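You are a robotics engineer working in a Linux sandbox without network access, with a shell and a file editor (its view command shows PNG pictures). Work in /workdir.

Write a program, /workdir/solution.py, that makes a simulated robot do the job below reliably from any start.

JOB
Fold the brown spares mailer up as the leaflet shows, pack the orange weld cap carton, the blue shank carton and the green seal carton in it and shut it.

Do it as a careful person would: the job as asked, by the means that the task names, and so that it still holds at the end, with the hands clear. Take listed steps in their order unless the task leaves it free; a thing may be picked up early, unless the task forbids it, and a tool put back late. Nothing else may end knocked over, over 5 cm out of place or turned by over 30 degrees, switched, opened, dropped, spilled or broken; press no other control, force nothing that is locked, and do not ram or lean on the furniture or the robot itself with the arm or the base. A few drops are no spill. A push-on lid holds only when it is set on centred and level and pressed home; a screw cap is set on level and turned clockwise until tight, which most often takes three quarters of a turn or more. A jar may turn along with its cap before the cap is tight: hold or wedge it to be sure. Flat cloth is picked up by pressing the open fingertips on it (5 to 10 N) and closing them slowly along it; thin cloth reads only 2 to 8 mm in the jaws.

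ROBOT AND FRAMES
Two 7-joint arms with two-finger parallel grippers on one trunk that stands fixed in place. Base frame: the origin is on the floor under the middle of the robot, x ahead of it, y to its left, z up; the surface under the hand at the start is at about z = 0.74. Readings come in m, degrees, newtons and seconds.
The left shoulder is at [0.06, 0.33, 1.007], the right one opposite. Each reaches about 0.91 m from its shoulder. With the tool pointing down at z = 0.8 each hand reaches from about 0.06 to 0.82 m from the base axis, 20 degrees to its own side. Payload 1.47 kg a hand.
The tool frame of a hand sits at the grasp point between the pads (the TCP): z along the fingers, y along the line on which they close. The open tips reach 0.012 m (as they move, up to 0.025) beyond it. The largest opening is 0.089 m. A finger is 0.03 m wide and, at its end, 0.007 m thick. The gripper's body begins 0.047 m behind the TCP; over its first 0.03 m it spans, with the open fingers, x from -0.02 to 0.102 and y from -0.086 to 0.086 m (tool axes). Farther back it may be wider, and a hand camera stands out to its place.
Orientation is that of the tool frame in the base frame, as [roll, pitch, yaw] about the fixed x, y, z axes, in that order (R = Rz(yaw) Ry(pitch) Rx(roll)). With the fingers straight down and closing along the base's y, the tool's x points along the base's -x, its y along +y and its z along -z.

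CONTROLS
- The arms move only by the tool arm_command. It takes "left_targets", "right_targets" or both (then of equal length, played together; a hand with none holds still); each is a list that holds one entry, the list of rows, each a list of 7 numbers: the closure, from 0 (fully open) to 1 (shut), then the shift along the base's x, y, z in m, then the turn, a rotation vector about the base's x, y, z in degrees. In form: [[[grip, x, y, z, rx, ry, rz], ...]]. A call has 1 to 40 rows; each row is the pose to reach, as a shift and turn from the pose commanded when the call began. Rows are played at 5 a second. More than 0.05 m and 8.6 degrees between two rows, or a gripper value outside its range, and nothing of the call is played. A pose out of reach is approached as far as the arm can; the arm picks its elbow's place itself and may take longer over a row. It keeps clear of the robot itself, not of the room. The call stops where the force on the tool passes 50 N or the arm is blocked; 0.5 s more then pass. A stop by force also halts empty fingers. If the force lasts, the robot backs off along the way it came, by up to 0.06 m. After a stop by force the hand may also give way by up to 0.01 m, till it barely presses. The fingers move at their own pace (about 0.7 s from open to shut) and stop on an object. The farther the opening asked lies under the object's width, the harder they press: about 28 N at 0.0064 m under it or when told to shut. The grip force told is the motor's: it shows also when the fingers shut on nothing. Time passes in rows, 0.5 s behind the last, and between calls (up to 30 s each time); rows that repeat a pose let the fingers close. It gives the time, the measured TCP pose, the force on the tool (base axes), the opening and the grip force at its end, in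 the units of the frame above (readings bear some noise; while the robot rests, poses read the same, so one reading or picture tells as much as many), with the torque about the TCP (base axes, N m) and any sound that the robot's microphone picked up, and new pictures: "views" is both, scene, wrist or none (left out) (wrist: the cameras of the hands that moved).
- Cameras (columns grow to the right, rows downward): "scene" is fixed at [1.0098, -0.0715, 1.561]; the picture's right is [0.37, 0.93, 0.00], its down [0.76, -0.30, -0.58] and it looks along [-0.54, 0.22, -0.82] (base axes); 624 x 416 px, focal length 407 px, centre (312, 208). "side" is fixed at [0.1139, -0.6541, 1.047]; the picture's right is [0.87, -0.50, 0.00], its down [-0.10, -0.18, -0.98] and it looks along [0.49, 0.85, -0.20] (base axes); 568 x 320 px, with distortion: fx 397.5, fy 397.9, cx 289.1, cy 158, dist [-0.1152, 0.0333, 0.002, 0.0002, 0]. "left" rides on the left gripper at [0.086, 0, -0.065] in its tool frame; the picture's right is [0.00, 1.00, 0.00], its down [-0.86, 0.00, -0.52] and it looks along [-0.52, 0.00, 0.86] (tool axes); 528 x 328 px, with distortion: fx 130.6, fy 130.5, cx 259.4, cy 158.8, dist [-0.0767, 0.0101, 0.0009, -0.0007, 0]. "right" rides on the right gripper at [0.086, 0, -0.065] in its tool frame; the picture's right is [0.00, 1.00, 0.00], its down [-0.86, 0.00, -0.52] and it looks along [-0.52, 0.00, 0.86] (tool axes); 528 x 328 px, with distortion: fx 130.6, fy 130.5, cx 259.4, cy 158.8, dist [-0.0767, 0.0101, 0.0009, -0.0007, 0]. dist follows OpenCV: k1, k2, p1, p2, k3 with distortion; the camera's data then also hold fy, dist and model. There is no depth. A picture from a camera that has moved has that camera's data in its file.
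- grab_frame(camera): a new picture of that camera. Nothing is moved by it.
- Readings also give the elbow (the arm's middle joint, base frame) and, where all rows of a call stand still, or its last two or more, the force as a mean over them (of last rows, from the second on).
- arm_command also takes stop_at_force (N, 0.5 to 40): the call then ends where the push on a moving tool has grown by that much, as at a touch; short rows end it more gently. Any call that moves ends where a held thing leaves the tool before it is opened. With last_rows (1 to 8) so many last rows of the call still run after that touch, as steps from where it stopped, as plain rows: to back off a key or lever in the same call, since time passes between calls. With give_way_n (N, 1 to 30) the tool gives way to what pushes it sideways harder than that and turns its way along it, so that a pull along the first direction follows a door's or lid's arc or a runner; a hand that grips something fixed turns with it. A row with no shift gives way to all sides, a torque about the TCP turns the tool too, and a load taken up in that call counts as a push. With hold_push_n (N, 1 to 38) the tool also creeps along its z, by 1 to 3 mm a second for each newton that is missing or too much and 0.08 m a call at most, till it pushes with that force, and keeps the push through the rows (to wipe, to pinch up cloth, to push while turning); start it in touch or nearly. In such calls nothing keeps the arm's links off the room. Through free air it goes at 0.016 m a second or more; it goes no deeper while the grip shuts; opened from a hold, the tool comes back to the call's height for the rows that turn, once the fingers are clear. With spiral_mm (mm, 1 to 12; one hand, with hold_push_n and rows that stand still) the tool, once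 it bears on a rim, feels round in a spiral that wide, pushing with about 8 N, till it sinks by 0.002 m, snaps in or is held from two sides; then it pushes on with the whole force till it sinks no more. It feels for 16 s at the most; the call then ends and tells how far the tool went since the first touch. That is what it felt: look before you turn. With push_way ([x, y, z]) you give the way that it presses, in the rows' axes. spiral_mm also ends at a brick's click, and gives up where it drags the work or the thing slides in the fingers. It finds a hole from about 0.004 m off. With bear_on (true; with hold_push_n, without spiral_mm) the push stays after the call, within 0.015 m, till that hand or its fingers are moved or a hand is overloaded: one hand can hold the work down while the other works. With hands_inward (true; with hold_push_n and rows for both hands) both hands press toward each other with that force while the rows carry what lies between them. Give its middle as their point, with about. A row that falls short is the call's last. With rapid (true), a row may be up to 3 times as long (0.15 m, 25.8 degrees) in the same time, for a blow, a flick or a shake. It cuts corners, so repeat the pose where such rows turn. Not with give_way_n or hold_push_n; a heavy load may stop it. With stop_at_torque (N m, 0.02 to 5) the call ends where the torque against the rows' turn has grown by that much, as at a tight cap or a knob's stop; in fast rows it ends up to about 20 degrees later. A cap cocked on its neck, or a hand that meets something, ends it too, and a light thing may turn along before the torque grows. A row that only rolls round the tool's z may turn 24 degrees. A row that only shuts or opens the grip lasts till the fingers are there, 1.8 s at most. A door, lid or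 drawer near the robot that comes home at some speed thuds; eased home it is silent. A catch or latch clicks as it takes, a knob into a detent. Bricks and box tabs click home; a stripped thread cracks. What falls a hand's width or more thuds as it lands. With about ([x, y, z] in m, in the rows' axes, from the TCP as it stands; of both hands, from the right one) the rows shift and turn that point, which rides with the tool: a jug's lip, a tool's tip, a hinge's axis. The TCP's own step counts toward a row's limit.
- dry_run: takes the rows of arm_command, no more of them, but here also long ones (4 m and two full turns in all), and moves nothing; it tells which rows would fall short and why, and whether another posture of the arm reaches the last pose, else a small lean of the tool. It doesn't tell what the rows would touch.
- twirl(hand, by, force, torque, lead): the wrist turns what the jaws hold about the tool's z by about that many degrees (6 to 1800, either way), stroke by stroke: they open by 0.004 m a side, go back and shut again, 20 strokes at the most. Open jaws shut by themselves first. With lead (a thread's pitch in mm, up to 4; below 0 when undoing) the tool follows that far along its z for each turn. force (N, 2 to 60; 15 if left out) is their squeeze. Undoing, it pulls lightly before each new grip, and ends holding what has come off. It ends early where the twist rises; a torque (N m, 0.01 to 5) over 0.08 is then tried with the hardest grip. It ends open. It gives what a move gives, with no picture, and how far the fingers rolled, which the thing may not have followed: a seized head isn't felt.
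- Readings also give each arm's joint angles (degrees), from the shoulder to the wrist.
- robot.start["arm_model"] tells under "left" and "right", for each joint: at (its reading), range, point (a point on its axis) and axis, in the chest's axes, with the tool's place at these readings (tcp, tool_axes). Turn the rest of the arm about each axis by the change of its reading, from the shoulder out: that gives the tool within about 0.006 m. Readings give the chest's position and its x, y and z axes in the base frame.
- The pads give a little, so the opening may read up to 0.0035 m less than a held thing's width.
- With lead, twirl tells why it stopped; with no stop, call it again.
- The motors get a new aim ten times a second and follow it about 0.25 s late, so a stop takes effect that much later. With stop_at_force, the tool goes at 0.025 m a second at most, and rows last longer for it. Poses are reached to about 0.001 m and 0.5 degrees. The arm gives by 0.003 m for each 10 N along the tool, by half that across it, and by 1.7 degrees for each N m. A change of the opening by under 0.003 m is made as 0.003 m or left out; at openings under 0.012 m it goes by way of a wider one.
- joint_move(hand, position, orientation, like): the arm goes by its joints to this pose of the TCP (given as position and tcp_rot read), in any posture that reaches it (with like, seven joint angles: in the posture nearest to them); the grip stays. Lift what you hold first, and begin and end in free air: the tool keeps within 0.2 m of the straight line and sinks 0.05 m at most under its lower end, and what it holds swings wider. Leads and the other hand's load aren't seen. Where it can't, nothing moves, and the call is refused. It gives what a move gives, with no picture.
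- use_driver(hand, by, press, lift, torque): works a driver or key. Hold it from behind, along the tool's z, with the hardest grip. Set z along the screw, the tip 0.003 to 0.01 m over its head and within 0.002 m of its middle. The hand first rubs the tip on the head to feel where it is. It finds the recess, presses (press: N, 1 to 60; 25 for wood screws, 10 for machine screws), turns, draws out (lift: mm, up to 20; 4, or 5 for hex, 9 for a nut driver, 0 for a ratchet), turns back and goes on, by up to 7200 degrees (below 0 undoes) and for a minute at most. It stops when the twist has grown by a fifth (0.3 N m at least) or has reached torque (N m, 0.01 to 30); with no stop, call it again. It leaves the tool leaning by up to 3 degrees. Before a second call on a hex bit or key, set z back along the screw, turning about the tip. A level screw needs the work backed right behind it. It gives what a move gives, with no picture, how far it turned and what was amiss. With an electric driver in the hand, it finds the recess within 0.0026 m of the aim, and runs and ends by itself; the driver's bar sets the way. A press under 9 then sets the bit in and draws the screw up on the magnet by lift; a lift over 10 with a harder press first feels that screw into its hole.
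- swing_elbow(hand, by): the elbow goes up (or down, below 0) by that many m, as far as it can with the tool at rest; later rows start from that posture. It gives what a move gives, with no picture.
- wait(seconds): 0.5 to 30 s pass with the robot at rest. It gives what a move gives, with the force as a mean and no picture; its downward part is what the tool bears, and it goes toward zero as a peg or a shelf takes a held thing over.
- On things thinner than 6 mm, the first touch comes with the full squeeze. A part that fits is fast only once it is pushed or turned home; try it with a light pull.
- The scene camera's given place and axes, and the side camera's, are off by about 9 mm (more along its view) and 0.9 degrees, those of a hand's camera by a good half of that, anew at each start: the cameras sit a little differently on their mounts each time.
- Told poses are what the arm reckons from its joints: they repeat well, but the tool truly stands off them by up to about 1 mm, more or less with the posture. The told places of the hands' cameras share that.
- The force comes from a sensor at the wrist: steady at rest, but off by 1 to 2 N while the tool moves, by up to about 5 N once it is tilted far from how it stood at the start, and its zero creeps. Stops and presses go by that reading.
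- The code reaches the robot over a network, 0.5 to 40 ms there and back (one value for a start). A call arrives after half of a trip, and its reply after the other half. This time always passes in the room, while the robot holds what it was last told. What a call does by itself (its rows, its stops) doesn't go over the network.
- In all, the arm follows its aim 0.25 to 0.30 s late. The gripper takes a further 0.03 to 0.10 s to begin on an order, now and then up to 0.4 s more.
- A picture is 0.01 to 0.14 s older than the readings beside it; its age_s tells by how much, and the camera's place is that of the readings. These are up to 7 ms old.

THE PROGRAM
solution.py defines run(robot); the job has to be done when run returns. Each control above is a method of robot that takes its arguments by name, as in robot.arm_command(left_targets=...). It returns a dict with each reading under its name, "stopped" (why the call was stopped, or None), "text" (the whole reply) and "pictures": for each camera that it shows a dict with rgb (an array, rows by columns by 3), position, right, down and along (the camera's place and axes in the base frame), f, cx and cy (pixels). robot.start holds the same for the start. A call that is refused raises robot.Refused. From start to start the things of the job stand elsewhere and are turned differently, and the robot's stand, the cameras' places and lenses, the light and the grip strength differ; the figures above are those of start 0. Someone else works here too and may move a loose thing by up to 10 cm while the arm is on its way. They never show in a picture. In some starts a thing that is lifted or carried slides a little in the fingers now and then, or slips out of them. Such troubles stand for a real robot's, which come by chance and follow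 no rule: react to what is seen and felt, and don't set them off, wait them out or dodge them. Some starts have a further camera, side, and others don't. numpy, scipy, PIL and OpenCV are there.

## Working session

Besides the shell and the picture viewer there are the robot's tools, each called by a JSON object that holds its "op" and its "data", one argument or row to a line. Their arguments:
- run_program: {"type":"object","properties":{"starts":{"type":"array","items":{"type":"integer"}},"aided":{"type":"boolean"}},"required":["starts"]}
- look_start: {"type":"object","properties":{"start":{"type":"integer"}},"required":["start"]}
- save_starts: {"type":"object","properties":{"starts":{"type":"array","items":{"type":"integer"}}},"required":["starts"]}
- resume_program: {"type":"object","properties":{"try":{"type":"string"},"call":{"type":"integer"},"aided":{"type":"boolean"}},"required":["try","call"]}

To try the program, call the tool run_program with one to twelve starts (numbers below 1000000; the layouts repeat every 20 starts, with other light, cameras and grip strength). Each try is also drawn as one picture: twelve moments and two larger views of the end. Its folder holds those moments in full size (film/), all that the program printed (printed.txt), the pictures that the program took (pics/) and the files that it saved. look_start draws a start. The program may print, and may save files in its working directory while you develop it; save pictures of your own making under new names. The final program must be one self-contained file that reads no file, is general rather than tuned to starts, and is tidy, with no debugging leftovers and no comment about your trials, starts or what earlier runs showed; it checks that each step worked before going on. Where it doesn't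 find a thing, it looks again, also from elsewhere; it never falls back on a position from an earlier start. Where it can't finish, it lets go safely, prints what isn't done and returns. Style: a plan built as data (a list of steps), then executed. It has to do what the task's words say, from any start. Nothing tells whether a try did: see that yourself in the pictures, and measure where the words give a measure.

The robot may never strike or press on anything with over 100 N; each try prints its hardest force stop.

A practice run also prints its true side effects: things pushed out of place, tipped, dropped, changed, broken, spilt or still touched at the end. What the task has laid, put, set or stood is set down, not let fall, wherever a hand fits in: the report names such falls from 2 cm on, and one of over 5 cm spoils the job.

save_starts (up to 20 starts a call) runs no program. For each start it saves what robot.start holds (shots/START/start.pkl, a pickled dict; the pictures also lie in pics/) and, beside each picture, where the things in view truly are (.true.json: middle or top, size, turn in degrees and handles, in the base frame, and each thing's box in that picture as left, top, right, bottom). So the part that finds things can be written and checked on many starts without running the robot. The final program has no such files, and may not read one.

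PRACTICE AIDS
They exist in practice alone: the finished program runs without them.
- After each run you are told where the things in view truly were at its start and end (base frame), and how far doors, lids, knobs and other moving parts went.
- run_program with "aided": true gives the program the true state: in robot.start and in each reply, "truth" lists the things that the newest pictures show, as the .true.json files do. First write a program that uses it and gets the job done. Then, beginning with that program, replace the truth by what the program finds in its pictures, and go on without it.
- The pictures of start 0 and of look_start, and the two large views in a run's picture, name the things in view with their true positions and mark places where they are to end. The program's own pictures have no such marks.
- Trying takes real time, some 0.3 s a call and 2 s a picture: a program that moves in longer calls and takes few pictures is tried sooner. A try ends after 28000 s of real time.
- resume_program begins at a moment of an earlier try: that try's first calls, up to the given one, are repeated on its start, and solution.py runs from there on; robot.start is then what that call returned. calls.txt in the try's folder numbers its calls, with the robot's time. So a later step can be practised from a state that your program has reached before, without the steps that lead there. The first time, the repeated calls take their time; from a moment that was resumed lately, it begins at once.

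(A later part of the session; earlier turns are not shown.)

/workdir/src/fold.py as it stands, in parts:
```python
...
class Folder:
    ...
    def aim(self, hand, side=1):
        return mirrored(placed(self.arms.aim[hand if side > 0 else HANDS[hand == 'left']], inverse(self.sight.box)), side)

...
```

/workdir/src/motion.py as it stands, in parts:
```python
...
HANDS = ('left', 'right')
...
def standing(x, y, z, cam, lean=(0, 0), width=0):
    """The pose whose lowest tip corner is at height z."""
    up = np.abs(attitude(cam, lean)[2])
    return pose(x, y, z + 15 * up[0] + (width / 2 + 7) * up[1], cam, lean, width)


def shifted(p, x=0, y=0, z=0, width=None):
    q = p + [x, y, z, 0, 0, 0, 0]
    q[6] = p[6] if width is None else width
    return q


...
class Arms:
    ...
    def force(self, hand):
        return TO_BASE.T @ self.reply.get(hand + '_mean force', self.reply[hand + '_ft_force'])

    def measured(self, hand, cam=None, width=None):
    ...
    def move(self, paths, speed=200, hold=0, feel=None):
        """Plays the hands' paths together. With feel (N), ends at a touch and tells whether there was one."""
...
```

{"op": "resume_program", "data": {
  "try": "068_start8",
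  "call": 128,
  "aided": true
}}

```text
start 8: the program ran to its end; ended at 250 s after 18 calls; force stops 3, the hardest at 76 N; side effects: spares mailer left inner is still touched; picture: runs/069_start8/film.png
truly, at the start (base frame, m): brown spares mailer middle [0.339, 0.031, 0.741], turned -106.0 degrees; orange weld cap carton middle [0.26, 0.4, 0.753], turned 61.0 degrees; brown spares mailer inside top [0.343, 0.03, 0.743], turned -106.0 degrees; blue shank carton middle [0.33, -0.254, 0.753], turned 153.0 degrees; green seal carton middle [0.405, 0.382, 0.75], turned 154.0 degrees; brown spares mailer right back ear middle [0.382, -0.1, 0.741], turned to 0.0 degrees (shut 90.0, open 0.0); brown spares mailer left inner wall middle [0.388, 0.2, 0.741], turned to 0.0 degrees (shut 90.0, open 0.0); brown spares mailer back wall middle [0.415, 0.009, 0.741], turned to -0.0 degrees (shut 90.0, open 0.0); brown spares mailer right outer wall middle [0.306, -0.083, 0.741], turned to -0.0 degrees (shut 90.0, open 0.0); brown spares mailer right lid wing middle [0.463, -0.11, 0.741], turned to 0.0 degrees (shut 90.0, open 0.0); brown spares mailer right wall top middle [0.297, -0.111, 0.741], turned to 0.0 degrees (shut 90.0, open 0.0); brown spares mailer lid middle [0.49, -0.013, 0.741], turned to -0.0 degrees (shut 90.0, open 0.0); brown spares mailer left wall top middle [0.38, 0.173, 0.741], turned to 0.0 degrees (shut 90.0, open 0.0); brown spares mailer right inner wall middle [0.289, -0.138, 0.741], turned to 0.0 degrees (shut 90.0, open 0.0); brown spares mailer right front ear middle [0.232, -0.056, 0.741], turned to -0.0 degrees (shut 90.0, open 0.0); brown spares mailer front wall middle [0.263, 0.053, 0.741], turned to 0.0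 degrees (shut 90.0, open 0.0)
truly, at the end (base frame, m): brown spares mailer middle [0.291, 0.021, 0.742], turned -88.0 degrees; orange weld cap carton middle [0.26, 0.4, 0.753], turned 61.0 degrees; brown spares mailer inside top [0.295, 0.021, 0.743], turned -88.0 degrees; blue shank carton middle [0.331, -0.28, 0.753], turned 180.0 degrees; green seal carton middle [0.405, 0.382, 0.75], turned 154.0 degrees; brown spares mailer left inner wall middle [0.285, 0.197, 0.741], turned to 0.2 degrees (shut 90.0, open 0.0); brown spares mailer left wall top middle [0.286, 0.168, 0.741], turned to -0.1 degrees (shut 90.0, open 0.0); brown spares mailer left outer wall middle [0.287, 0.14, 0.742], turned to -0.0 degrees (shut 90.0, open 0.0); brown spares mailer left front ear middle [0.228, 0.132, 0.765], turned to -7.6 degrees (shut 90.0, open 0.0); brown spares mailer left back ear middle [0.361, 0.136, 0.756], turned to 0.3 degrees (shut 90.0, open 0.0); brown spares mailer right lid wing middle [0.434, -0.075, 0.802], turned to 0.0 degrees (shut 90.0, open 0.0); brown spares mailer left lid wing middle [0.427, 0.126, 0.802], turned to 0.2 degrees (shut 90.0, open 0.0); brown spares mailer right back ear middle [0.369, -0.09, 0.755], turned to 0.0 degrees (shut 90.0, open 0.0); brown spares mailer lid middle [0.429, 0.025, 0.802], turned to 0.4 degrees (shut 90.0, open 0.0); brown spares mailer tuck flap middle [0.49, 0.027, 0.845], turned to -0.0 degrees (shut 90.0, open 0.0); brown spares mailer front wall middle [0.235, 0.019, 0.767], turned to 84.0 degrees (shut 90.0, open 0.0)
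truly, parts that move: brown spares mailer right back ear turns from 90 (shut) to 0 (open) degrees: 0 at the start, 0 to 0 on the way, 0 at the end; brown spares mailer left inner wall turns from 90 (shut) to 0 (open) degrees: 0 at the start, 0 to 0.2 on the way, 0.2 at the end; brown spares mailer back wall turns from 90 (shut) to 0 (open) degrees: -0 at the start, -0 to 85.9 on the way, 35.3 at the end; brown spares mailer right outer wall turns from 90 (shut) to 0 (open) degrees: -0 at the start, -0 to 1.3 on the way, 0 at the end; brown spares mailer right lid wing turns from 90 (shut) to 0 (open) degrees: 0 at the start, 0 to 0 on the way, 0 at the end; brown spares mailer right wall top turns from 90 (shut) to 0 (open) degrees: 0 at the start, 0 to 0 on the way, 0 at the end; brown spares mailer lid turns from 90 (shut) to 0 (open) degrees: -0 at the start, -0 to 0.5 on the way, 0.4 at the end; brown spares mailer left wall top turns from 90 (shut) to 0 (open) degrees: 0 at the start, -0.1 to 0 on the way, -0.1 at the end
```

```bash
cd /workdir; cat runs/069_start8/log.txt | sed 's/  */ /g' | cut -c1-200
```

```text
==4 stand_back @128
sb [-0.2 1.2 0.3 0.1 -0.1 -0.1] [0.3 0.1 0.1] [ 16.8 -45.6 -2.1 169.6 -1.7 55.9 108.3] [-105.1 382.1 1248.9]
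60 [ 0. 1.2 0. -0. -0. 0. ] [-0.6 0.2 0.3] [ 33. -33.3 -15.9 175.8 19.8 30.7 94.6] [ -32.1 406.9 1280. ]
25 [ 0.1 0.8 0.1 -0. -0. 0. ] [-0.3 0.6 0. ] [ 43.2 -23.2 -23.3 176.3 29.2 19.6 85.8] [ 22. 393.9 1295. ]
10 [ 0.4 1. 0.1 0.1 0. -0. ] [-0.5 0.3 0.1] [ 52.1 -18.5 -29.9 175.6 37.4 14.9 79.2] [ 50.1 385.1 1299. ]
still [ 0.4 0.7 0.2 -0. 0. -0.1] [-0.4 0.3 0.2] [ 52. -18.6 -29.7 175.7 37.3 14.9 79.3] [ 50. 385.9 1299. ]
still [ 0.4 0.8 0.2 -0. 0. -0.1] [-0.5 0.3 0.1] [ 52. -18.6 -29.7 175.7 37.3 14.9 79.3] [ 50. 385.9 1299. ]
still [ 0.4 0.8 0.2 -0. 0. -0.1] [-0.5 0.3 0.1] [ 52. -18.6 -29.7 175.7 37.3 14.9 79.3] [ 50. 385.9 1299. ]
other [ 0.2 1. 0.1 -0. 0. -0.1] [-0.5 0.3 0.4] [ 52.1 -18.5 -29.8 175.6 37.3 14.9 79.2] [ 50.3 385. 1299.1]
other [ 0.4 1.1 0.1 -0. 0. -0.1] [-0.4 0.5 0.2] [ 52.1 -18.5 -29.8 175.6 37.3 14.9 79.2] [ 50.3 385. 1299.1]
other [ 0.2 1.2 0. -0. 0. -0.1] [-0.5 0.4 0.4] [ 52.1 -18.5 -29.8 175.6 37.4 14.9 79.2] [ 50.3 385. 1299.1]
4 [ 0.3 1.1 0.5 0.1 0. -0. ] [-0.7 0.7 0.2] [ 58. -17.3 -35.4 175.3 39. 13. 77.5] [ 61.2 385. 1298.8]
0 [ 0.2 0.8 0.1 0.1 0. -0. ] [-0.4 0.6 0.3] [ 62.4 -15.9 -38.8 174.8 42.9 11.8 74.4] [ 69.9 382.3 1300. ]
-3 [ 0.5 2. 1.4 -0.1 -0. 0.3] [-0.8 -2.8 14.4] [ 64. -15. -40.3 174.1 44.1 12.2 73. ] [ 73.9 377.9 1300. ]
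-6 [ 1.3 2.4 2.3 -0.1 0.3 0.7] [-3.2 -5.1 26.7] [ 65.7 -13.8 -41.4 173.4 45.4 12.5 72.2] [ 78.9 373. 1300.9]
 stop 143 stopped in row 2 (left hand): the force on the tool passed i [-5.5 -5.2 26.8] [-0.4 -0.1 0.3]
stopped in row 2 (left hand): the force on the tool passed its limit at 54 N (the readings are from after the stop); the commanded pose is now the measured one
-9 [0. 0. 0. 0. 0. 0.] [-5.5 -5.2 26.8] [ 64.5 -12.2 -40.7 172. 42.7 14.6 74.6] [ 81. 365.1 1302.2]
other [-0.4 -0.5 1.9 0.1 -0.4 -0.8] [-5.8 -2.9 17.4] [ 63.5 -13.6 -39.8 173. 42.3 13.6 75. ] [ 77. 372. 1300.8]
other [-0.3 -0.5 1.9 0.1 -0.4 -0.8] [-4.6 -3.1 17.2] [ 63.5 -13.6 -39.8 173. 42.3 13.6 74.9] [ 77. 372. 1300.8]
other [-0.3 -0.5 1.9 0.1 -0.4 -0.8] [-4.7 -3. 17.3] [ 63.5 -13.6 -39.8 173. 42.3 13.6 74.9] [ 77. 372. 1300.8]
Traceback (most recent call last):
 File "/workdir/src/dev.py", line 72, in main
 try: ok=j.carry_out(st)
 ~~~~~~~~~~~^^^^
 File "/workdir/src/ex.py", line 25, in carry_out
 print({k:v['range'] for k,v in enumerate(s.robot.rb.start['arm_model']['left']['joints'])} if 'arm_model' in s.robot.rb.start else '')
 ~~~~~~~~~~~~~~~~~~~~~~~~~~~~~~~~~~~~~^^^^^^^^^^
KeyError: 'joints'
```

```bash
cd /workdir; cat > src/ex.py <<'E'
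from dev import *
from fold import *
from job import *
import dev
print=dev.print
class X(Dev):
    def carry_out(s,st):
        A=s.arms
        def show(t,h='right'): print(t,A.measured(h,width=A.aim[h][6])[:6]-A.aim[h][:6],A.force(h),np.array(A.reply[h+'_joint angles']))
        A.aim={h:A.measured(h,c) for h,c in zip(HANDS,(180,0))}
        for x,y in ((111,220),(111,240),(140,220),(111,260)):
            p=standing(x,y,0,0)
            p[0]+=70*(y>230)
            try:
                A.move({'right':[shifted(p,z=100),shifted(p,z=32)]}); show(p)
                A.move({'right':[shifted(p,z=5)]},25,feel=5); show(5)
                A.move({'right':[shifted(p,z=1)]},20); show(1)
                A.move({'right':[shifted(p,z=-2.2)]},20); show(-2)
                A.move({'right':[shifted(p,x=-5,y=5,z=-2.2)]},20); show('in')
            except Trouble as e: print(e); show('x')
            A.move({'right':[shifted(p,z=40)]})
        raise SystemExit
E
./X "resume=('068_start8',2)"
```

```text
(no output)
```

{"op": "resume_program", "data": {
  "try": "068_start8",
  "call": 44
}}

```text
start 8: the program ran to its end; ended at 100 s after 24 calls; force stops 4, the hardest at 82 N; side effects: none; picture: runs/070_start8/film.png
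truly, at the start (base frame, m): brown spares mailer middle [0.339, 0.031, 0.741], turned -106.0 degrees; orange weld cap carton middle [0.26, 0.4, 0.753], turned 61.0 degrees; brown spares mailer inside top [0.343, 0.03, 0.743], turned -106.0 degrees; blue shank carton middle [0.33, -0.254, 0.753], turned 153.0 degrees; green seal carton middle [0.405, 0.382, 0.75], turned 154.0 degrees; brown spares mailer right back ear middle [0.382, -0.1, 0.741], turned to 0.0 degrees (shut 90.0, open 0.0); brown spares mailer left inner wall middle [0.388, 0.2, 0.741], turned to 0.0 degrees (shut 90.0, open 0.0); brown spares mailer back wall middle [0.415, 0.009, 0.741], turned to -0.0 degrees (shut 90.0, open 0.0); brown spares mailer right outer wall middle [0.306, -0.083, 0.741], turned to -0.0 degrees (shut 90.0, open 0.0); brown spares mailer right lid wing middle [0.463, -0.11, 0.741], turned to 0.0 degrees (shut 90.0, open 0.0); brown spares mailer right wall top middle [0.297, -0.111, 0.741], turned to 0.0 degrees (shut 90.0, open 0.0); brown spares mailer lid middle [0.49, -0.013, 0.741], turned to -0.0 degrees (shut 90.0, open 0.0); brown spares mailer left wall top middle [0.38, 0.173, 0.741], turned to 0.0 degrees (shut 90.0, open 0.0); brown spares mailer right inner wall middle [0.289, -0.138, 0.741], turned to 0.0 degrees (shut 90.0, open 0.0); brown spares mailer right front ear middle [0.232, -0.056, 0.741], turned to -0.0 degrees (shut 90.0, open 0.0); brown spares mailer front wall middle [0.263, 0.053, 0.741], turned to 0.0 degrees (shut 90.0, open 0.0)
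truly, at the end (base frame, m): brown spares mailer middle [0.339, 0.031, 0.741], turned -106.0 degrees; orange weld cap carton middle [0.26, 0.4, 0.753], turned 61.0 degrees; brown spares mailer inside top [0.343, 0.03, 0.743], turned -106.0 degrees; blue shank carton middle [0.331, -0.28, 0.753], turned 180.0 degrees; green seal carton middle [0.405, 0.382, 0.75], turned 154.0 degrees; brown spares mailer right inner wall middle [0.29, -0.138, 0.742], turned to -0.0 degrees (shut 90.0, open 0.0); brown spares mailer right wall top middle [0.297, -0.111, 0.742], turned to -0.0 degrees (shut 90.0, open 0.0); brown spares mailer right outer wall middle [0.306, -0.083, 0.742], turned to 0.0 degrees (shut 90.0, open 0.0); brown spares mailer left wall top middle [0.38, 0.173, 0.742], turned to -0.0 degrees (shut 90.0, open 0.0); brown spares mailer left inner wall middle [0.388, 0.2, 0.742], turned to -0.0 degrees (shut 90.0, open 0.0); brown spares mailer left outer wall middle [0.372, 0.145, 0.742], turned to 0.0 degrees (shut 90.0, open 0.0); brown spares mailer right front ear middle [0.232, -0.056, 0.742], turned to 0.0 degrees (shut 90.0, open 0.0); brown spares mailer left front ear middle [0.296, 0.162, 0.742], turned to 0.0 degrees (shut 90.0, open 0.0); brown spares mailer left back ear middle [0.446, 0.118, 0.742], turned to 0.0 degrees (shut 90.0, open 0.0); brown spares mailer right back ear middle [0.382, -0.1, 0.742], turned to 0.0 degrees (shut 90.0, open 0.0); brown spares mailer left lid wing middle [0.519, 0.083, 0.742], turned to 0.0 degrees (shut 90.0, open 0.0)
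truly, parts that move: brown spares mailer right back ear turns from 90 (shut) to 0 (open) degrees: 0 at the start, 0 to 0 on the way, 0 at the end; brown spares mailer left inner wall turns from 90 (shut) to 0 (open) degrees: 0 at the start, 0 to 0 on the way, -0 at the end; brown spares mailer back wall turns from 90 (shut) to 0 (open) degrees: -0 at the start, -0 to -0 on the way, -0 at the end; brown spares mailer right outer wall turns from 90 (shut) to 0 (open) degrees: -0 at the start, -0 to -0 on the way, 0 at the end; brown spares mailer right lid wing turns from 90 (shut) to 0 (open) degrees: 0 at the start, 0 to 0 on the way, 0 at the end; brown spares mailer right wall top turns from 90 (shut) to 0 (open) degrees: 0 at the start, 0 to 0 on the way, -0 at the end; brown spares mailer lid turns from 90 (shut) to 0 (open) degrees: -0 at the start, -0 to -0 on the way, 0 at the end; brown spares mailer left wall top turns from 90 (shut) to 0 (open) degrees: 0 at the start, 0 to 0 on the way, -0 at the end
```

```bash
cd /workdir; cat runs/070_start8/log.txt | sed 's/  */ /g' | cut -c1-200
```

```text
==2 crease_bac @23
[111. 220. 0. 0. 0. 0. 0.] [-0.2 -0.3 0.2 0.1 -0.1 0.2] [-0.2 0.1 0. ] [ 23.1 -21.7 36.6 167.4 24.2 32.9 126.8]
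5 [-0.1 -0.2 -0.1 0.1 -0. 0.2] [ 0. -0.1 0. ] [ 20.4 -13.6 39.4 168.3 22. 23.9 128.5]
1 [ 0. 0.2 -0.3 0.1 -0. 0.2] [ 0.2 -0.1 0.2] [ 19.6 -12.2 39.9 168.4 21.2 22.5 129.1]
-2 [-0.6 0.5 1.7 0.1 -0. 0.1] [ 1.4 -0.9 6.3] [ 19.3 -11.7 40.2 168.4 20.8 22. 129.5]
 stop 28 stopped in row 2 (right hand): the force on the tool passed [-0.1 0.1 0. ] [-0.7 -0.3 0.7]
stopped in row 2 (right hand): the force on the tool passed its limit at 50 N (the readings are from after the stop); the commanded pose is now the measured one
x [0. 0. 0. 0. 0. 0.] [-0.7 -0.3 0.7] [ 18.9 -11.3 40.3 168. 20.2 21.9 129.7]
[181. 240. 0. 0. 0. 0. 0.] [ 0.5 -0.2 -0.1 0.1 -0. 0.3] [-0.3 -0.1 0.4] [ 20. -30.3 26.8 174.7 23.4 35.3 113.9]
5 [ 0.4 0. 0. 0.1 -0. 0.2] [-0.2 -0.2 0. ] [ 19.1 -21.2 28.6 175.5 24.2 25.3 113.8]
1 [ 0.4 -0.1 -0.4 0.1 -0. 0.2] [-0.1 0. 0. ] [ 18.8 -19.5 28.9 175.6 24.1 23.7 113.9]
-2 [ 0. 0.4 1.8 0.1 -0. 0.1] [ 1.6 -1.6 6.5] [ 18.6 -18.9 29.1 175.5 24. 23. 114. ]
 stop 34 stopped in row 2 (right hand): the force on the tool passed [-0.2 0.4 -0.1] [-0.3 0.3 0.5]
stopped in row 2 (right hand): the force on the tool passed its limit at 50 N (the readings are from after the stop); the commanded pose is now the measured one
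x [0. 0. 0. 0. 0. 0.] [-0.3 0.3 0.5] [ 18.2 -18.4 29.3 175. 23.6 23.1 114.1]
[140. 220. 0. 0. 0. 0. 0.] [ 0.2 -0.9 -0.1 0.1 -0.1 0.3] [-0.1 0.1 0.2] [ 22.9 -27.4 34.6 171.6 27.6 34.8 121.1]
5 [ 0. -0.5 -0.2 0.1 -0. 0.2] [-0.1 0.1 0.3] [ 21.1 -18.6 37.3 172.4 27.4 25.2 121.6]
1 [ 0. -0.7 0. 0.1 -0. 0.2] [-0.2 -0.1 0.3] [ 20.7 -17.2 37.7 172.5 27.1 23.7 121.8]
-2 [-0.1 -0.2 1.3 0.1 -0. 0.1] [ 1.4 -1.2 6.3] [ 20.4 -16.6 37.9 172.5 26.9 23.1 122. ]
 stop 40 stopped in row 2 (right hand): the force on the tool passed [-0.1 0.4 -0.1] [-0.1 0.6 0.7]
stopped in row 2 (right hand): the force on the tool passed its limit at 77 N (the readings are from after the stop); the commanded pose is now the measured one
x [0. 0. 0. 0. 0. 0.] [-0.1 0.6 0.7] [ 19.6 -15.8 38.1 171.8 26. 23. 122.2]
[181. 260. 0. 0. 0. 0. 0.] [ 0.7 -0.1 0.1 0.1 -0. 0.3] [-0.5 0.2 -0.1] [ 14.7 -26. 28. 171.8 22.1 33.7 111.5]
5 [ 0.7 -0.7 -0.1 0.1 -0. 0.2] [-0.3 -0.1 0.1] [ 13.4 -17.6 30. 172.7 21.8 24.3 112. ]
1 [ 0.5 -0.4 -0.3 0.1 -0. 0.1] [-0.4 -0.3 0.3] [ 13. -16.1 30.4 172.7 21.5 22.8 112.2]
-2 [ 0.6 -0.2 1.5 0.1 -0. 0.1] [ 1.3 -1.6 7.3] [ 12.8 -15.5 30.5 172.7 21.3 22.2 112.4]
 stop 46 stopped in row 2 (right hand): the force on the tool passed [-0.2 0.3 0.2] [ 0.5 -0.2 2.2]
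stopped in row 2 (right hand): the force on the tool passed its limit at 82 N (the readings are from after the stop); the commanded pose is now the measured one
x [0. 0. 0. 0. 0. 0.] [ 0.5 -0.2 2.2] [ 12.1 -14.7 30.9 172. 20.6 22.1 112.9]
```

```bash
cd /workdir; cat > src/ex.py <<'E'
from dev import *
from fold import *
from job import *
import dev,re
print=dev.print
class X(Dev):
    def carry_out(s,st):
        A=s.arms; s.robot.what='quiet'
        A.aim={h:A.measured(h,c) for h,c in zip(HANDS,(180,0))}
        for x,y,cam,lean in ((140,220,0,(0,0)),(140,220,0,(-8,8)),(140,220,90,(0,0)),(215,480,0,(0,0))):
          p=standing(x,y,0,cam,lean)
          A.move({'right':[shifted(p,z=100),shifted(p,z=32)]}); A.move({'right':[shifted(p,z=5)]},25,feel=5)
          print(p,np.array(A.reply['right_joint angles']))
          for pre in (-2.2,-.8):
            o=f'{pre}: '
            for d in ((-8,0),(0,8),(8,0),(0,-8),(-6,6)):
                A.move({'right':[shifted(p,z=2),shifted(p,z=pre)]},20)
                r=A.move({'right':[shifted(p,*d,z=pre)]},20,feel=15)
                o+=f"{d}{'STOP' if r else ''}{A.force('right')} "
                A.move({'right':[shifted(A.aim['right'],z=4)]},20)
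            print(o)
          A.move({'right':[shifted(p,z=60)]})
        raise SystemExit
E
./X "resume=('068_start8',2)"
```

```text
(no output)
```

{"op": "resume_program", "data": {
  "try": "068_start8",
  "call": 44
}}

```text
start 8: the program ran to its end; ended at 221 s after 132 calls; force stops 4, the hardest at 71 N; side effects: none; picture: runs/071_start8/film.png
truly, at the start (base frame, m): brown spares mailer middle [0.339, 0.031, 0.741], turned -106.0 degrees; orange weld cap carton middle [0.26, 0.4, 0.753], turned 61.0 degrees; brown spares mailer inside top [0.343, 0.03, 0.743], turned -106.0 degrees; blue shank carton middle [0.33, -0.254, 0.753], turned 153.0 degrees; green seal carton middle [0.405, 0.382, 0.75], turned 154.0 degrees; brown spares mailer right back ear middle [0.382, -0.1, 0.741], turned to 0.0 degrees (shut 90.0, open 0.0); brown spares mailer left inner wall middle [0.388, 0.2, 0.741], turned to 0.0 degrees (shut 90.0, open 0.0); brown spares mailer back wall middle [0.415, 0.009, 0.741], turned to -0.0 degrees (shut 90.0, open 0.0); brown spares mailer right outer wall middle [0.306, -0.083, 0.741], turned to -0.0 degrees (shut 90.0, open 0.0); brown spares mailer right lid wing middle [0.463, -0.11, 0.741], turned to 0.0 degrees (shut 90.0, open 0.0); brown spares mailer right wall top middle [0.297, -0.111, 0.741], turned to 0.0 degrees (shut 90.0, open 0.0); brown spares mailer lid middle [0.49, -0.013, 0.741], turned to -0.0 degrees (shut 90.0, open 0.0); brown spares mailer left wall top middle [0.38, 0.173, 0.741], turned to 0.0 degrees (shut 90.0, open 0.0); brown spares mailer right inner wall middle [0.289, -0.138, 0.741], turned to 0.0 degrees (shut 90.0, open 0.0); brown spares mailer right front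 ear middle [0.232, -0.056, 0.741], turned to -0.0 degrees (shut 90.0, open 0.0); brown spares mailer front wall middle [0.263, 0.053, 0.741], turned to 0.0 degrees (shut 90.0, open 0.0)
truly, at the end (base frame, m): brown spares mailer middle [0.341, 0.031, 0.742], turned -105.0 degrees; orange weld cap carton middle [0.26, 0.4, 0.753], turned 61.0 degrees; brown spares mailer inside top [0.345, 0.03, 0.743], turned -105.0 degrees; blue shank carton middle [0.331, -0.28, 0.753], turned 180.0 degrees; green seal carton middle [0.405, 0.382, 0.75], turned 154.0 degrees; brown spares mailer left wall top middle [0.38, 0.173, 0.742], turned to -0.0 degrees (shut 90.0, open 0.0); brown spares mailer left inner wall middle [0.387, 0.201, 0.742], turned to -0.0 degrees (shut 90.0, open 0.0); brown spares mailer left outer wall middle [0.372, 0.146, 0.742], turned to 0.0 degrees (shut 90.0, open 0.0); brown spares mailer right lid wing middle [0.468, -0.108, 0.742], turned to 0.0 degrees (shut 90.0, open 0.0); brown spares mailer left front ear middle [0.295, 0.161, 0.742], turned to 0.0 degrees (shut 90.0, open 0.0); brown spares mailer left back ear middle [0.446, 0.119, 0.742], turned to 0.0 degrees (shut 90.0, open 0.0); brown spares mailer right back ear middle [0.387, -0.099, 0.742], turned to 0.0 degrees (shut 90.0, open 0.0); brown spares mailer left lid wing middle [0.52, 0.086, 0.742], turned to 0.0 degrees (shut 90.0, open 0.0); brown spares mailer right inner wall middle [0.295, -0.139, 0.742], turned to -0.0 degrees (shut 90.0, open 0.0); brown spares mailer front wall middle [0.265, 0.052, 0.742], turned to 0.0 degrees (shut 90.0, open 0.0); brown spares mailer back wall middle [0.418, 0.01, 0.742], turned to -0.0 degrees (shut 90.0, open 0.0)
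truly, parts that move: brown spares mailer right back ear turns from 90 (shut) to 0 (open) degrees: 0 at the start, 0 to 0 on the way, 0 at the end; brown spares mailer left inner wall turns from 90 (shut) to 0 (open) degrees: 0 at the start, 0 to 0 on the way, -0 at the end; brown spares mailer back wall turns from 90 (shut) to 0 (open) degrees: -0 at the start, -0 to -0 on the way, -0 at the end; brown spares mailer right outer wall turns from 90 (shut) to 0 (open) degrees: -0 at the start, -0 to -0 on the way, 0 at the end; brown spares mailer right lid wing turns from 90 (shut) to 0 (open) degrees: 0 at the start, 0 to 0 on the way, 0 at the end; brown spares mailer right wall top turns from 90 (shut) to 0 (open) degrees: 0 at the start, 0 to 0 on the way, -0 at the end; brown spares mailer lid turns from 90 (shut) to 0 (open) degrees: -0 at the start, -0 to -0 on the way, 0 at the end; brown spares mailer left wall top turns from 90 (shut) to 0 (open) degrees: 0 at the start, 0 to 0 on the way, -0 at the end
```

```bash
cd /workdir; cat runs/071_start8/log.txt | sed 's/  */ /g' | cut -c1-250
```

```text
==2 crease_bac @23
[140. 220. 0. 0. 0. 0. 0.] [ 22.6 -18.4 35.4 172.6 26. 24.8 122.6]
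-2.2: (-8, 0)STOP[-0.8 0.5 1.1] (0, 8)STOP[-0.3 0.2 0.6] (8, 0)[-2.7 -1.1 4.7] (0, -8)[1. 2.8 5.4] (-6, 6)STOP[ 0. -0.4 1.9] 
-0.8: (-8, 0)[-0.1 0. 0.2] (0, 8)[-0.4 -0.4 0.2] (8, 0)[-0.8 -0.5 0.8] (0, -8)[-0.2 -0.2 0.1] (-6, 6)[-0.5 -0.3 0.4] 
[140. 220. 3.1 0. -8. 8. 0. ] [ 12.9 -10.4 38.9 162.5 12.7 37.8 129.8]
-2.2: (-8, 0)[ 2.5 -0.3 4.8] (0, 8)[ 0. -3.1 4.9] (8, 0)[-1.9 -0.7 2.9] (0, -8)[-0.7 0.9 2.4] (-6, 6)[ 2.3 -1.9 5.6] 
-0.8: (-8, 0)[-0.3 -0.4 0.2] (0, 8)[-0.3 -0.3 0.1] (8, 0)[-0.3 -0.3 0.4] (0, -8)[-0.2 0.1 0.1] (-6, 6)[-0.3 -0.3 0. ] 
[140. 220. 0. 90. 0. 0. 0.] [ 36.4 -16.7 17.7 173.4 13.1 23. 41.1]
-2.2: (-8, 0)STOP[-0.5 -0.2 0.7] (0, 8)STOP[-0.3 0. 1.7] (8, 0)[-3.9 -0.7 6.6] (0, -8)[0.8 3.4 6.5] (-6, 6)STOP[ 1.2 -0.4 6.6] 
-0.8: (-8, 0)[ 0.5 -0.5 3. ] (0, 8)[-0.3 -0.5 0.2] (8, 0)[-0.2 -0.5 0. ] (0, -8)[ 0. -0.2 0.1] (-6, 6)[ 0.5 -1.2 3.2] 
[215. 480. 0. 0. 0. 0. 0.] [ 3.4 14.7 11.3 136.2 -5.5 29.7 109. ]
-2.2: (-8, 0)[ 2.7 -1. 5.6] (0, 8)[-0.3 -3.8 6.1] (8, 0)[-2.4 -1.2 4.1] (0, -8)[0.4 2.2 4. ] (-6, 6)[ 2.4 -2.6 6.3] 
-0.8: (-8, 0)[-0.4 0.1 0.3] (0, 8)[-0.4 -0.1 0.5] (8, 0)[-0.4 -0.2 0.4] (0, -8)[-0.2 -0.1 0.3] (-6, 6)[-0.2 -0.3 0.4] 
```

```bash
cd /workdir
cat > src/ex.py <<'E'
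from dev import *
from fold import *
from job import *
import dev,re
print=dev.print
class X(Dev):
    def carry_out(s,st):
        A=s.arms; s.robot.what='quiet'
        A.aim={h:A.measured(h,c) for h,c in zip(HANDS,(180,0))}
        for h,x,y,lean in (('right',145,218,(0,14)),('right',145,218,(0,9)),('left',-185,225,(0,14)),('left',-185,225,(0,9)),('left',-240,290,(0,6)),('left',-260,470,(0,0)),('right',205,375,(0,0)),('right',190,345,(0,0)),('right',190,345,(0,5))):
          sd=1 if h=='right' else -1
          p=standing(x,y,0,90-90*sd,lean)
          A.move({h:[shifted(p,z=100),shifted(p,z=32)]}); A.move({h:[shifted(p,z=5)]},25,feel=5)
          o=f"{p[[0,1,5]]} r={np.hypot(sd*x-330,y-60):.0f} j4={A.reply[h+'_joint angles'][3]:.0f} "
          for pre in (-2.5,):
            for d in ((-9*sd,0),(0,9),(-7*sd,7)):
                A.move({h:[shifted(p,z=2),shifted(p,z=pre)]},20)
                r=A.move({h:[shifted(p,*d,z=pre)]},25,feel=15)
                o+=f"{'STOP' if r else ''}{A.force(h)} "
                A.move({h:[shifted(A.aim[h],z=4)]},20)
            print(o)
          A.move({h:[shifted(p,z=100)]})
        raise SystemExit
E
./X "resume=('068_start8',2)"
```

```text
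(no output)
```

{"op": "resume_program", "data": {
  "try": "068_start8",
  "call": 44
}}

```text
start 8: the program ran to its end; ended at 197 s after 108 calls; force stops 0; side effects: none; picture: runs/072_start8/film.png
truly, at the start (base frame, m): brown spares mailer middle [0.339, 0.031, 0.741], turned -106.0 degrees; orange weld cap carton middle [0.26, 0.4, 0.753], turned 61.0 degrees; brown spares mailer inside top [0.343, 0.03, 0.743], turned -106.0 degrees; blue shank carton middle [0.33, -0.254, 0.753], turned 153.0 degrees; green seal carton middle [0.405, 0.382, 0.75], turned 154.0 degrees; brown spares mailer right back ear middle [0.382, -0.1, 0.741], turned to 0.0 degrees (shut 90.0, open 0.0); brown spares mailer left inner wall middle [0.388, 0.2, 0.741], turned to 0.0 degrees (shut 90.0, open 0.0); brown spares mailer back wall middle [0.415, 0.009, 0.741], turned to -0.0 degrees (shut 90.0, open 0.0); brown spares mailer right outer wall middle [0.306, -0.083, 0.741], turned to -0.0 degrees (shut 90.0, open 0.0); brown spares mailer right lid wing middle [0.463, -0.11, 0.741], turned to 0.0 degrees (shut 90.0, open 0.0); brown spares mailer right wall top middle [0.297, -0.111, 0.741], turned to 0.0 degrees (shut 90.0, open 0.0); brown spares mailer lid middle [0.49, -0.013, 0.741], turned to -0.0 degrees (shut 90.0, open 0.0); brown spares mailer left wall top middle [0.38, 0.173, 0.741], turned to 0.0 degrees (shut 90.0, open 0.0); brown spares mailer right inner wall middle [0.289, -0.138, 0.741], turned to 0.0 degrees (shut 90.0, open 0.0); brown spares mailer right front ear middle [0.232, -0.056, 0.741], turned to -0.0 degrees (shut 90.0, open 0.0); brown spares mailer front wall middle [0.263, 0.053, 0.741], turned to 0.0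 degrees (shut 90.0, open 0.0)
truly, at the end (base frame, m): brown spares mailer middle [0.339, 0.031, 0.741], turned -106.0 degrees; orange weld cap carton middle [0.26, 0.4, 0.753], turned 61.0 degrees; brown spares mailer inside top [0.343, 0.03, 0.743], turned -106.0 degrees; blue shank carton middle [0.331, -0.28, 0.753], turned 180.0 degrees; green seal carton middle [0.405, 0.382, 0.75], turned 154.0 degrees; brown spares mailer right inner wall middle [0.29, -0.138, 0.742], turned to -0.0 degrees (shut 90.0, open 0.0); brown spares mailer right wall top middle [0.297, -0.111, 0.742], turned to -0.0 degrees (shut 90.0, open 0.0); brown spares mailer right back ear middle [0.382, -0.1, 0.742], turned to 0.0 degrees (shut 90.0, open 0.0); brown spares mailer left inner wall middle [0.388, 0.2, 0.742], turned to -0.0 degrees (shut 90.0, open 0.0); brown spares mailer right outer wall middle [0.306, -0.083, 0.742], turned to 0.0 degrees (shut 90.0, open 0.0); brown spares mailer left wall top middle [0.38, 0.173, 0.742], turned to -0.0 degrees (shut 90.0, open 0.0); brown spares mailer right lid wing middle [0.463, -0.11, 0.742], turned to 0.0 degrees (shut 90.0, open 0.0); brown spares mailer left back ear middle [0.446, 0.118, 0.742], turned to 0.0 degrees (shut 90.0, open 0.0); brown spares mailer left outer wall middle [0.372, 0.145, 0.742], turned to 0.0 degrees (shut 90.0, open 0.0); brown spares mailer right front ear middle [0.232, -0.056, 0.742], turned to 0.0 degrees (shut 90.0, open 0.0); brown spares mailer left lid wing middle [0.519, 0.083, 0.742], turned to 0.0 degrees (shut 90.0, open 0.0)
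truly, parts that move: brown spares mailer right back ear turns from 90 (shut) to 0 (open) degrees: 0 at the start, 0 to 0 on the way, 0 at the end; brown spares mailer left inner wall turns from 90 (shut) to 0 (open) degrees: 0 at the start, 0 to 0 on the way, -0 at the end; brown spares mailer back wall turns from 90 (shut) to 0 (open) degrees: -0 at the start, -0 to -0 on the way, -0 at the end; brown spares mailer right outer wall turns from 90 (shut) to 0 (open) degrees: -0 at the start, -0 to -0 on the way, 0 at the end; brown spares mailer right lid wing turns from 90 (shut) to 0 (open) degrees: 0 at the start, 0 to 0 on the way, 0 at the end; brown spares mailer right wall top turns from 90 (shut) to 0 (open) degrees: 0 at the start, 0 to 0 on the way, -0 at the end; brown spares mailer lid turns from 90 (shut) to 0 (open) degrees: -0 at the start, -0 to -0 on the way, -0 at the end; brown spares mailer left wall top turns from 90 (shut) to 0 (open) degrees: 0 at the start, 0 to 0 on the way, -0 at the end
```

```bash
cd /workdir; cat runs/072_start8/log.txt | sed 's/  */ /g' | cut -c1-250
```

```text
==2 crease_bac @23
[145. 218. 14.] r=243 j4=164 [2.4 0.2 4.2] [-0.1 -3.1 5. ] STOP[0.6 0.5 3.3] 
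[145. 218. 9.] r=243 j4=168 STOP[-0.7 -1.1 3.9] STOP[ 0. -0.1 1.2] STOP[-0.7 -0.3 3.7] 
[-185. 225. 14.] r=220 j4=168 [-1.2 0.1 3.9] [ 1. -2.7 4.6] [-0.9 -1.4 4.6] 
[-185. 225. 9.] r=220 j4=172 [-1.3 0.3 3.5] STOP[-0.3 1.4 3.2] STOP[0.9 0.5 5.5] 
[-240. 290. 6.] r=247 j4=168 STOP[0.4 0. 0.7] STOP[ 0. -1.3 4.5] STOP[ 0.4 -0.4 2.6] 
[-260. 470. 0.] r=416 j4=140 [-2.7 -0.4 4.9] [ 0.6 -2.6 5.2] [-2.1 -1.7 5.1] 
[205. 375. 0.] r=339 j4=156 [ 2.7 -0.6 5.3] STOP[ 0.1 -1.1 4. ] STOP[-0.5 -1.5 2.7] 
[190. 345. 0.] r=318 j4=160 [ 3.4 -0.6 6.2] STOP[ 0.7 -0.4 4.9] STOP[-0.5 -0.6 1.2] 
[190. 345. 5.] r=318 j4=156 [ 2.7 -1. 5.2] STOP[1.2 0.2 4. ] STOP[-0.3 -0.3 0.3] 
```

```bash
cd /workdir; cat src/vt.py src/ctest.py; ls runs/068_start3/pics | tail -22 | tr '\n' ' '; ls runs/068_start1/pics | tr '\n' ' ' | cut -c1-900; cat mont.py
```

```text
"""offline vision helpers"""
import pickle,json,glob,time
from sight import *
np.set_printoptions(precision=1,suppress=True,linewidth=200)
def truth(n):
    T={}
    for f in glob.glob(f'/workdir/shots/{n}/pics/*.true.json'):
        for x in json.load(open(f))['things']: T[x['name'].replace('brown spares mailer ','')]=x
    return T
def tbox(m): return np.array([-m['centre'][1]*1000,m['centre'][0]*1000,wrap(m['yaw']+90)])
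def overlay(v,S,z=2,crop=True):
    im=cv2.resize(np.uint8(np.clip(v.rgb[...,::-1]*190,0,255)),None,fx=z,fy=z,interpolation=cv2.INTER_CUBIC)
    px=v.project(card_rims(S.box,S.angles)[0],S.mounts[v.hand])
    for p in px: cv2.circle(im,tuple(np.int32((p+.5)*z-.5+.5).tolist()),0,(255,0,0))
    for p in outline_matches(v,S.mounts[v.hand],S.box,S.angles,2)[3]: cv2.circle(im,tuple(np.int32((p+.5)*z).tolist()),0,(0,0,255))
    return im
if __name__=='__main__':
    ims=[]
    for n in range(20):
        st=pickle.load(open(f'/workdir/shots/{n}/start.pkl','rb')); T=truth(n)
        V=[View(h,st['pictures'][h],740) for h in HANDS]; S=Sight(); t=time.time()
        S.search(V,312,180); b=S.box-tbox(T['brown spares mailer']); t1=time.time()-t
        q=S.fit(V,calibrate=True,reaches=(8,8,5,3,2,2))
        print(n,b,S.box-tbox(T['brown spares mailer']),f'q={q:.2f} n={len(S.miss)} mean={S.miss.mean():.2f} sd={S.miss.std():.2f}',S.mounts['left'],S.mounts['right'],f'{t1:.1f} {time.time()-t:.1f}s',T['brown spares mailer']['size'])
        if n in (3,18): ims+= [np.hstack([overlay(v,S) for v in V])]
    cv2.imwrite('/workdir/v/m.png',np.vstack(ims))
def load(run,name,top=740.3):
    d=f'/workdir/runs/{run}/pics/{name}'; j=json.load(open(d+'.json')); j['rgb']=cv2.imread(d+'.png')[...,::-1].copy()
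    return View(name.split('_')[1],j,top)
from vt import *
import sys
NM={'blue':'blue shank carton','green':'green seal carton','orange':'orange weld cap carton'}
for name in sys.argv[1:]:
  R=[]
  for d in sorted(glob.glob('/workdir/runs/062*')):
    for f in sorted(glob.glob(d+'/look*.pkl')):
        V,S,T=pickle.load(open(f,'rb')); t=T.get(NM[name])
        if not t or not V: continue
        b=tbox(t); inside=np.hypot(*(b-S.box)[:2])<80
        for v in V:
            w=View.__new__(View); w.__dict__.update(v.__dict__); 
            raw=np.clip(v.rgb*180-3,0,255); w.__init__(v.hand,dict(position=TO_BASE@(v.place+[0,0,740])/1000,right=TO_BASE@v.axes[:,0],down=TO_BASE@v.axes[:,1],along=TO_BASE@v.axes[:,2],f=v.focal[0],fy=v.focal[1],cx=v.centre[0],cy=v.centre[1],dist=v.distortion,rgb=raw),740)
            r=S.find_carton([w],name,(b[:2]-125,b[:2]+125))
            if r: R.append((inside,r[0],np.hypot(*(r[1]-b)[:2]),abs(wrap(r[1][2]-b[2],180))))
  R=np.array(R)
  for ins in (0,1):
    A=R[(R[:,0]==ins)]; ok=A[A[:,1]<=9]
    if len(ok): print(name,ins,len(A),len(ok),'pos',np.percentile(ok[:,2],[50,90,100]),'yaw',np.percentile(ok[:,3],[50,90,100]))
V,S,T=pickle.load(open('/workdir/runs/062_start1/look65.pkl','rb'))
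print(S.find_carton([load('062_start1','087_left')],'orange',(np.array([-411,600]),np.array([-160,850]))))
338_left.json 338_left.png 343_left.json 343_left.png 344_right.json 344_right.png 357_left.json 357_left.png 358_right.json 358_right.png 371_left.json 371_left.png 372_right.json 372_right.png 384_left.json 384_left.png 385_right.json 385_right.png 401_left.json 401_left.png 402_right.json 402_right.png 000_left.json 000_left.png 000_right.json 000_right.png 000_scene.json 000_scene.png 000_side.json 000_side.png 006_left.json 006_left.png 007_right.json 007_right.png 010_left.json 010_left.png 011_right.json 011_right.png 014_right.json 014_right.png 018_left.json 018_left.png 019_right.json 019_right.png 021_left.json 021_left.png 022_right.json 022_right.png 025_left.json 025_left.png 026_right.json 026_right.png 028_left.json 028_left.png 029_right.json 029_right.png 032_left.json 032_left.png 033_right.json 033_right.png 035_left.json 035_left.png 036_right.json 036_right.png 039_right.json 039_right.png 051_right.json 051_right.png 054_left.json 054_left.png 055_right.json 055_right.png 057_left.json 057_left.png 058_right.json 058_right.png 061_left.json 061_left.png 073_left.json 073_left.png 076_left.json 076_left.png 077_right.json 077_right.png 079_left.json 079_left.png 080_
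import sys,cv2,numpy as np
# mont.py out cols scale crop(x0,y0,x1,y1 or -) files...
out,cols,sc,crop=sys.argv[1],int(sys.argv[2]),float(sys.argv[3]),sys.argv[4]
ims=[]
for f in sys.argv[5:]:
    im=cv2.imread(f)
    if crop!='-':
        x0,y0,x1,y1=map(int,crop.split(',')); im=im[y0:y1,x0:x1]
    im=cv2.resize(im,None,fx=sc,fy=sc,interpolation=cv2.INTER_CUBIC if sc>1 else cv2.INTER_AREA)
    cv2.putText(im,f.split('/')[-1][:-4],(3,14),0,0.5,(0,255,255),1)
    ims.append(im)
H=max(i.shape[0] for i in ims);W=max(i.shape[1] for i in ims)
ims=[cv2.copyMakeBorder(i,0,H-i.shape[0],0,W-i.shape[1],0) for i in ims]
while len(ims)%cols: ims.append(np.zeros_like(ims[0]))
cv2.imwrite(out,np.vstack([np.hstack(ims[i:i+cols]) for i in range(0,len(ims),cols)]))
```

```bash
cd /workdir; ls runs/068_start1/pics/*.png | tail -12 | tr '\n' ' '; echo; ls runs/068_start3/pics/*.png | tail -22 | head -12| tr '\n' ' '; echo;  ls runs/068_start7/pics/*.png | tail -22 | head -12 | tr '\n' ' '
```

```text
runs/068_start1/pics/087_left.png runs/068_start1/pics/099_left.png runs/068_start1/pics/101_left.png runs/068_start1/pics/102_right.png runs/068_start1/pics/105_left.png runs/068_start1/pics/106_right.png runs/068_start1/pics/108_left.png runs/068_start1/pics/111_left.png runs/068_start1/pics/113_left.png runs/068_start1/pics/114_right.png runs/068_start1/pics/116_left.png runs/068_start1/pics/117_right.png 
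runs/068_start3/pics/284_left.png runs/068_start3/pics/285_right.png runs/068_start3/pics/288_right.png runs/068_start3/pics/299_right.png runs/068_start3/pics/302_left.png runs/068_start3/pics/303_right.png runs/068_start3/pics/306_left.png runs/068_start3/pics/318_left.png runs/068_start3/pics/322_left.png runs/068_start3/pics/323_right.png runs/068_start3/pics/326_left.png runs/068_start3/pics/338_left.png 
runs/068_start7/pics/265_right.png runs/068_start7/pics/276_right.png runs/068_start7/pics/280_left.png runs/068_start7/pics/281_right.png runs/068_start7/pics/285_left.png runs/068_start7/pics/296_left.png runs/068_start7/pics/301_left.png runs/068_start7/pics/302_right.png runs/068_start7/pics/305_left.png runs/068_start7/pics/317_left.png runs/068_start7/pics/321_left.png runs/068_start7/pics/322_right.png 
```

```bash
cd /workdir; R=runs/068_start; python3 mont.py v/m.png 3 1.6 130,60,400,300 ${R}1/pics/084_left.png ${R}1/pics/087_left.png ${R}1/pics/099_left.png ${R}3/pics/299_right.png ${R}3/pics/338_left.png ${R}7/pics/317_left.png ${R}3/pics/343_left.png ${R}3/pics/344_right.png ${R}7/pics/321_left.png 2>&1 | tail -1 || true; ls ${R}1/pics/08*.png
```

```text
TypeError: 'NoneType' object is not subscriptable
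runs/068_start1/pics/080_right.png
runs/068_start1/pics/083_left.png
runs/068_start1/pics/085_left.png
runs/068_start1/pics/087_left.png
```

View /workdir/v/m.png

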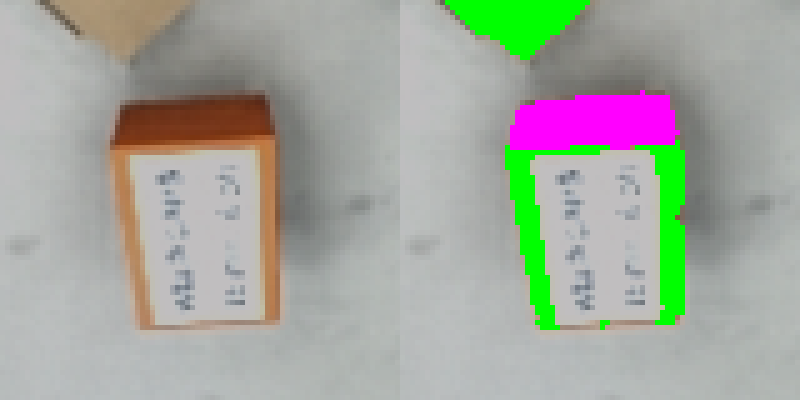

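```bash
cd /workdir; R=runs/068_start; python3 mont.py v/m.png 3 1.6 130,60,400,300 ${R}1/pics/085_left.png ${R}1/pics/087_left.png ${R}1/pics/099_left.png ${R}3/pics/299_right.png ${R}3/pics/338_left.png ${R}7/pics/317_left.png ${R}3/pics/343_left.png ${R}3/pics/344_right.png ${R}7/pics/321_left.png
```

```text
(no output)
```

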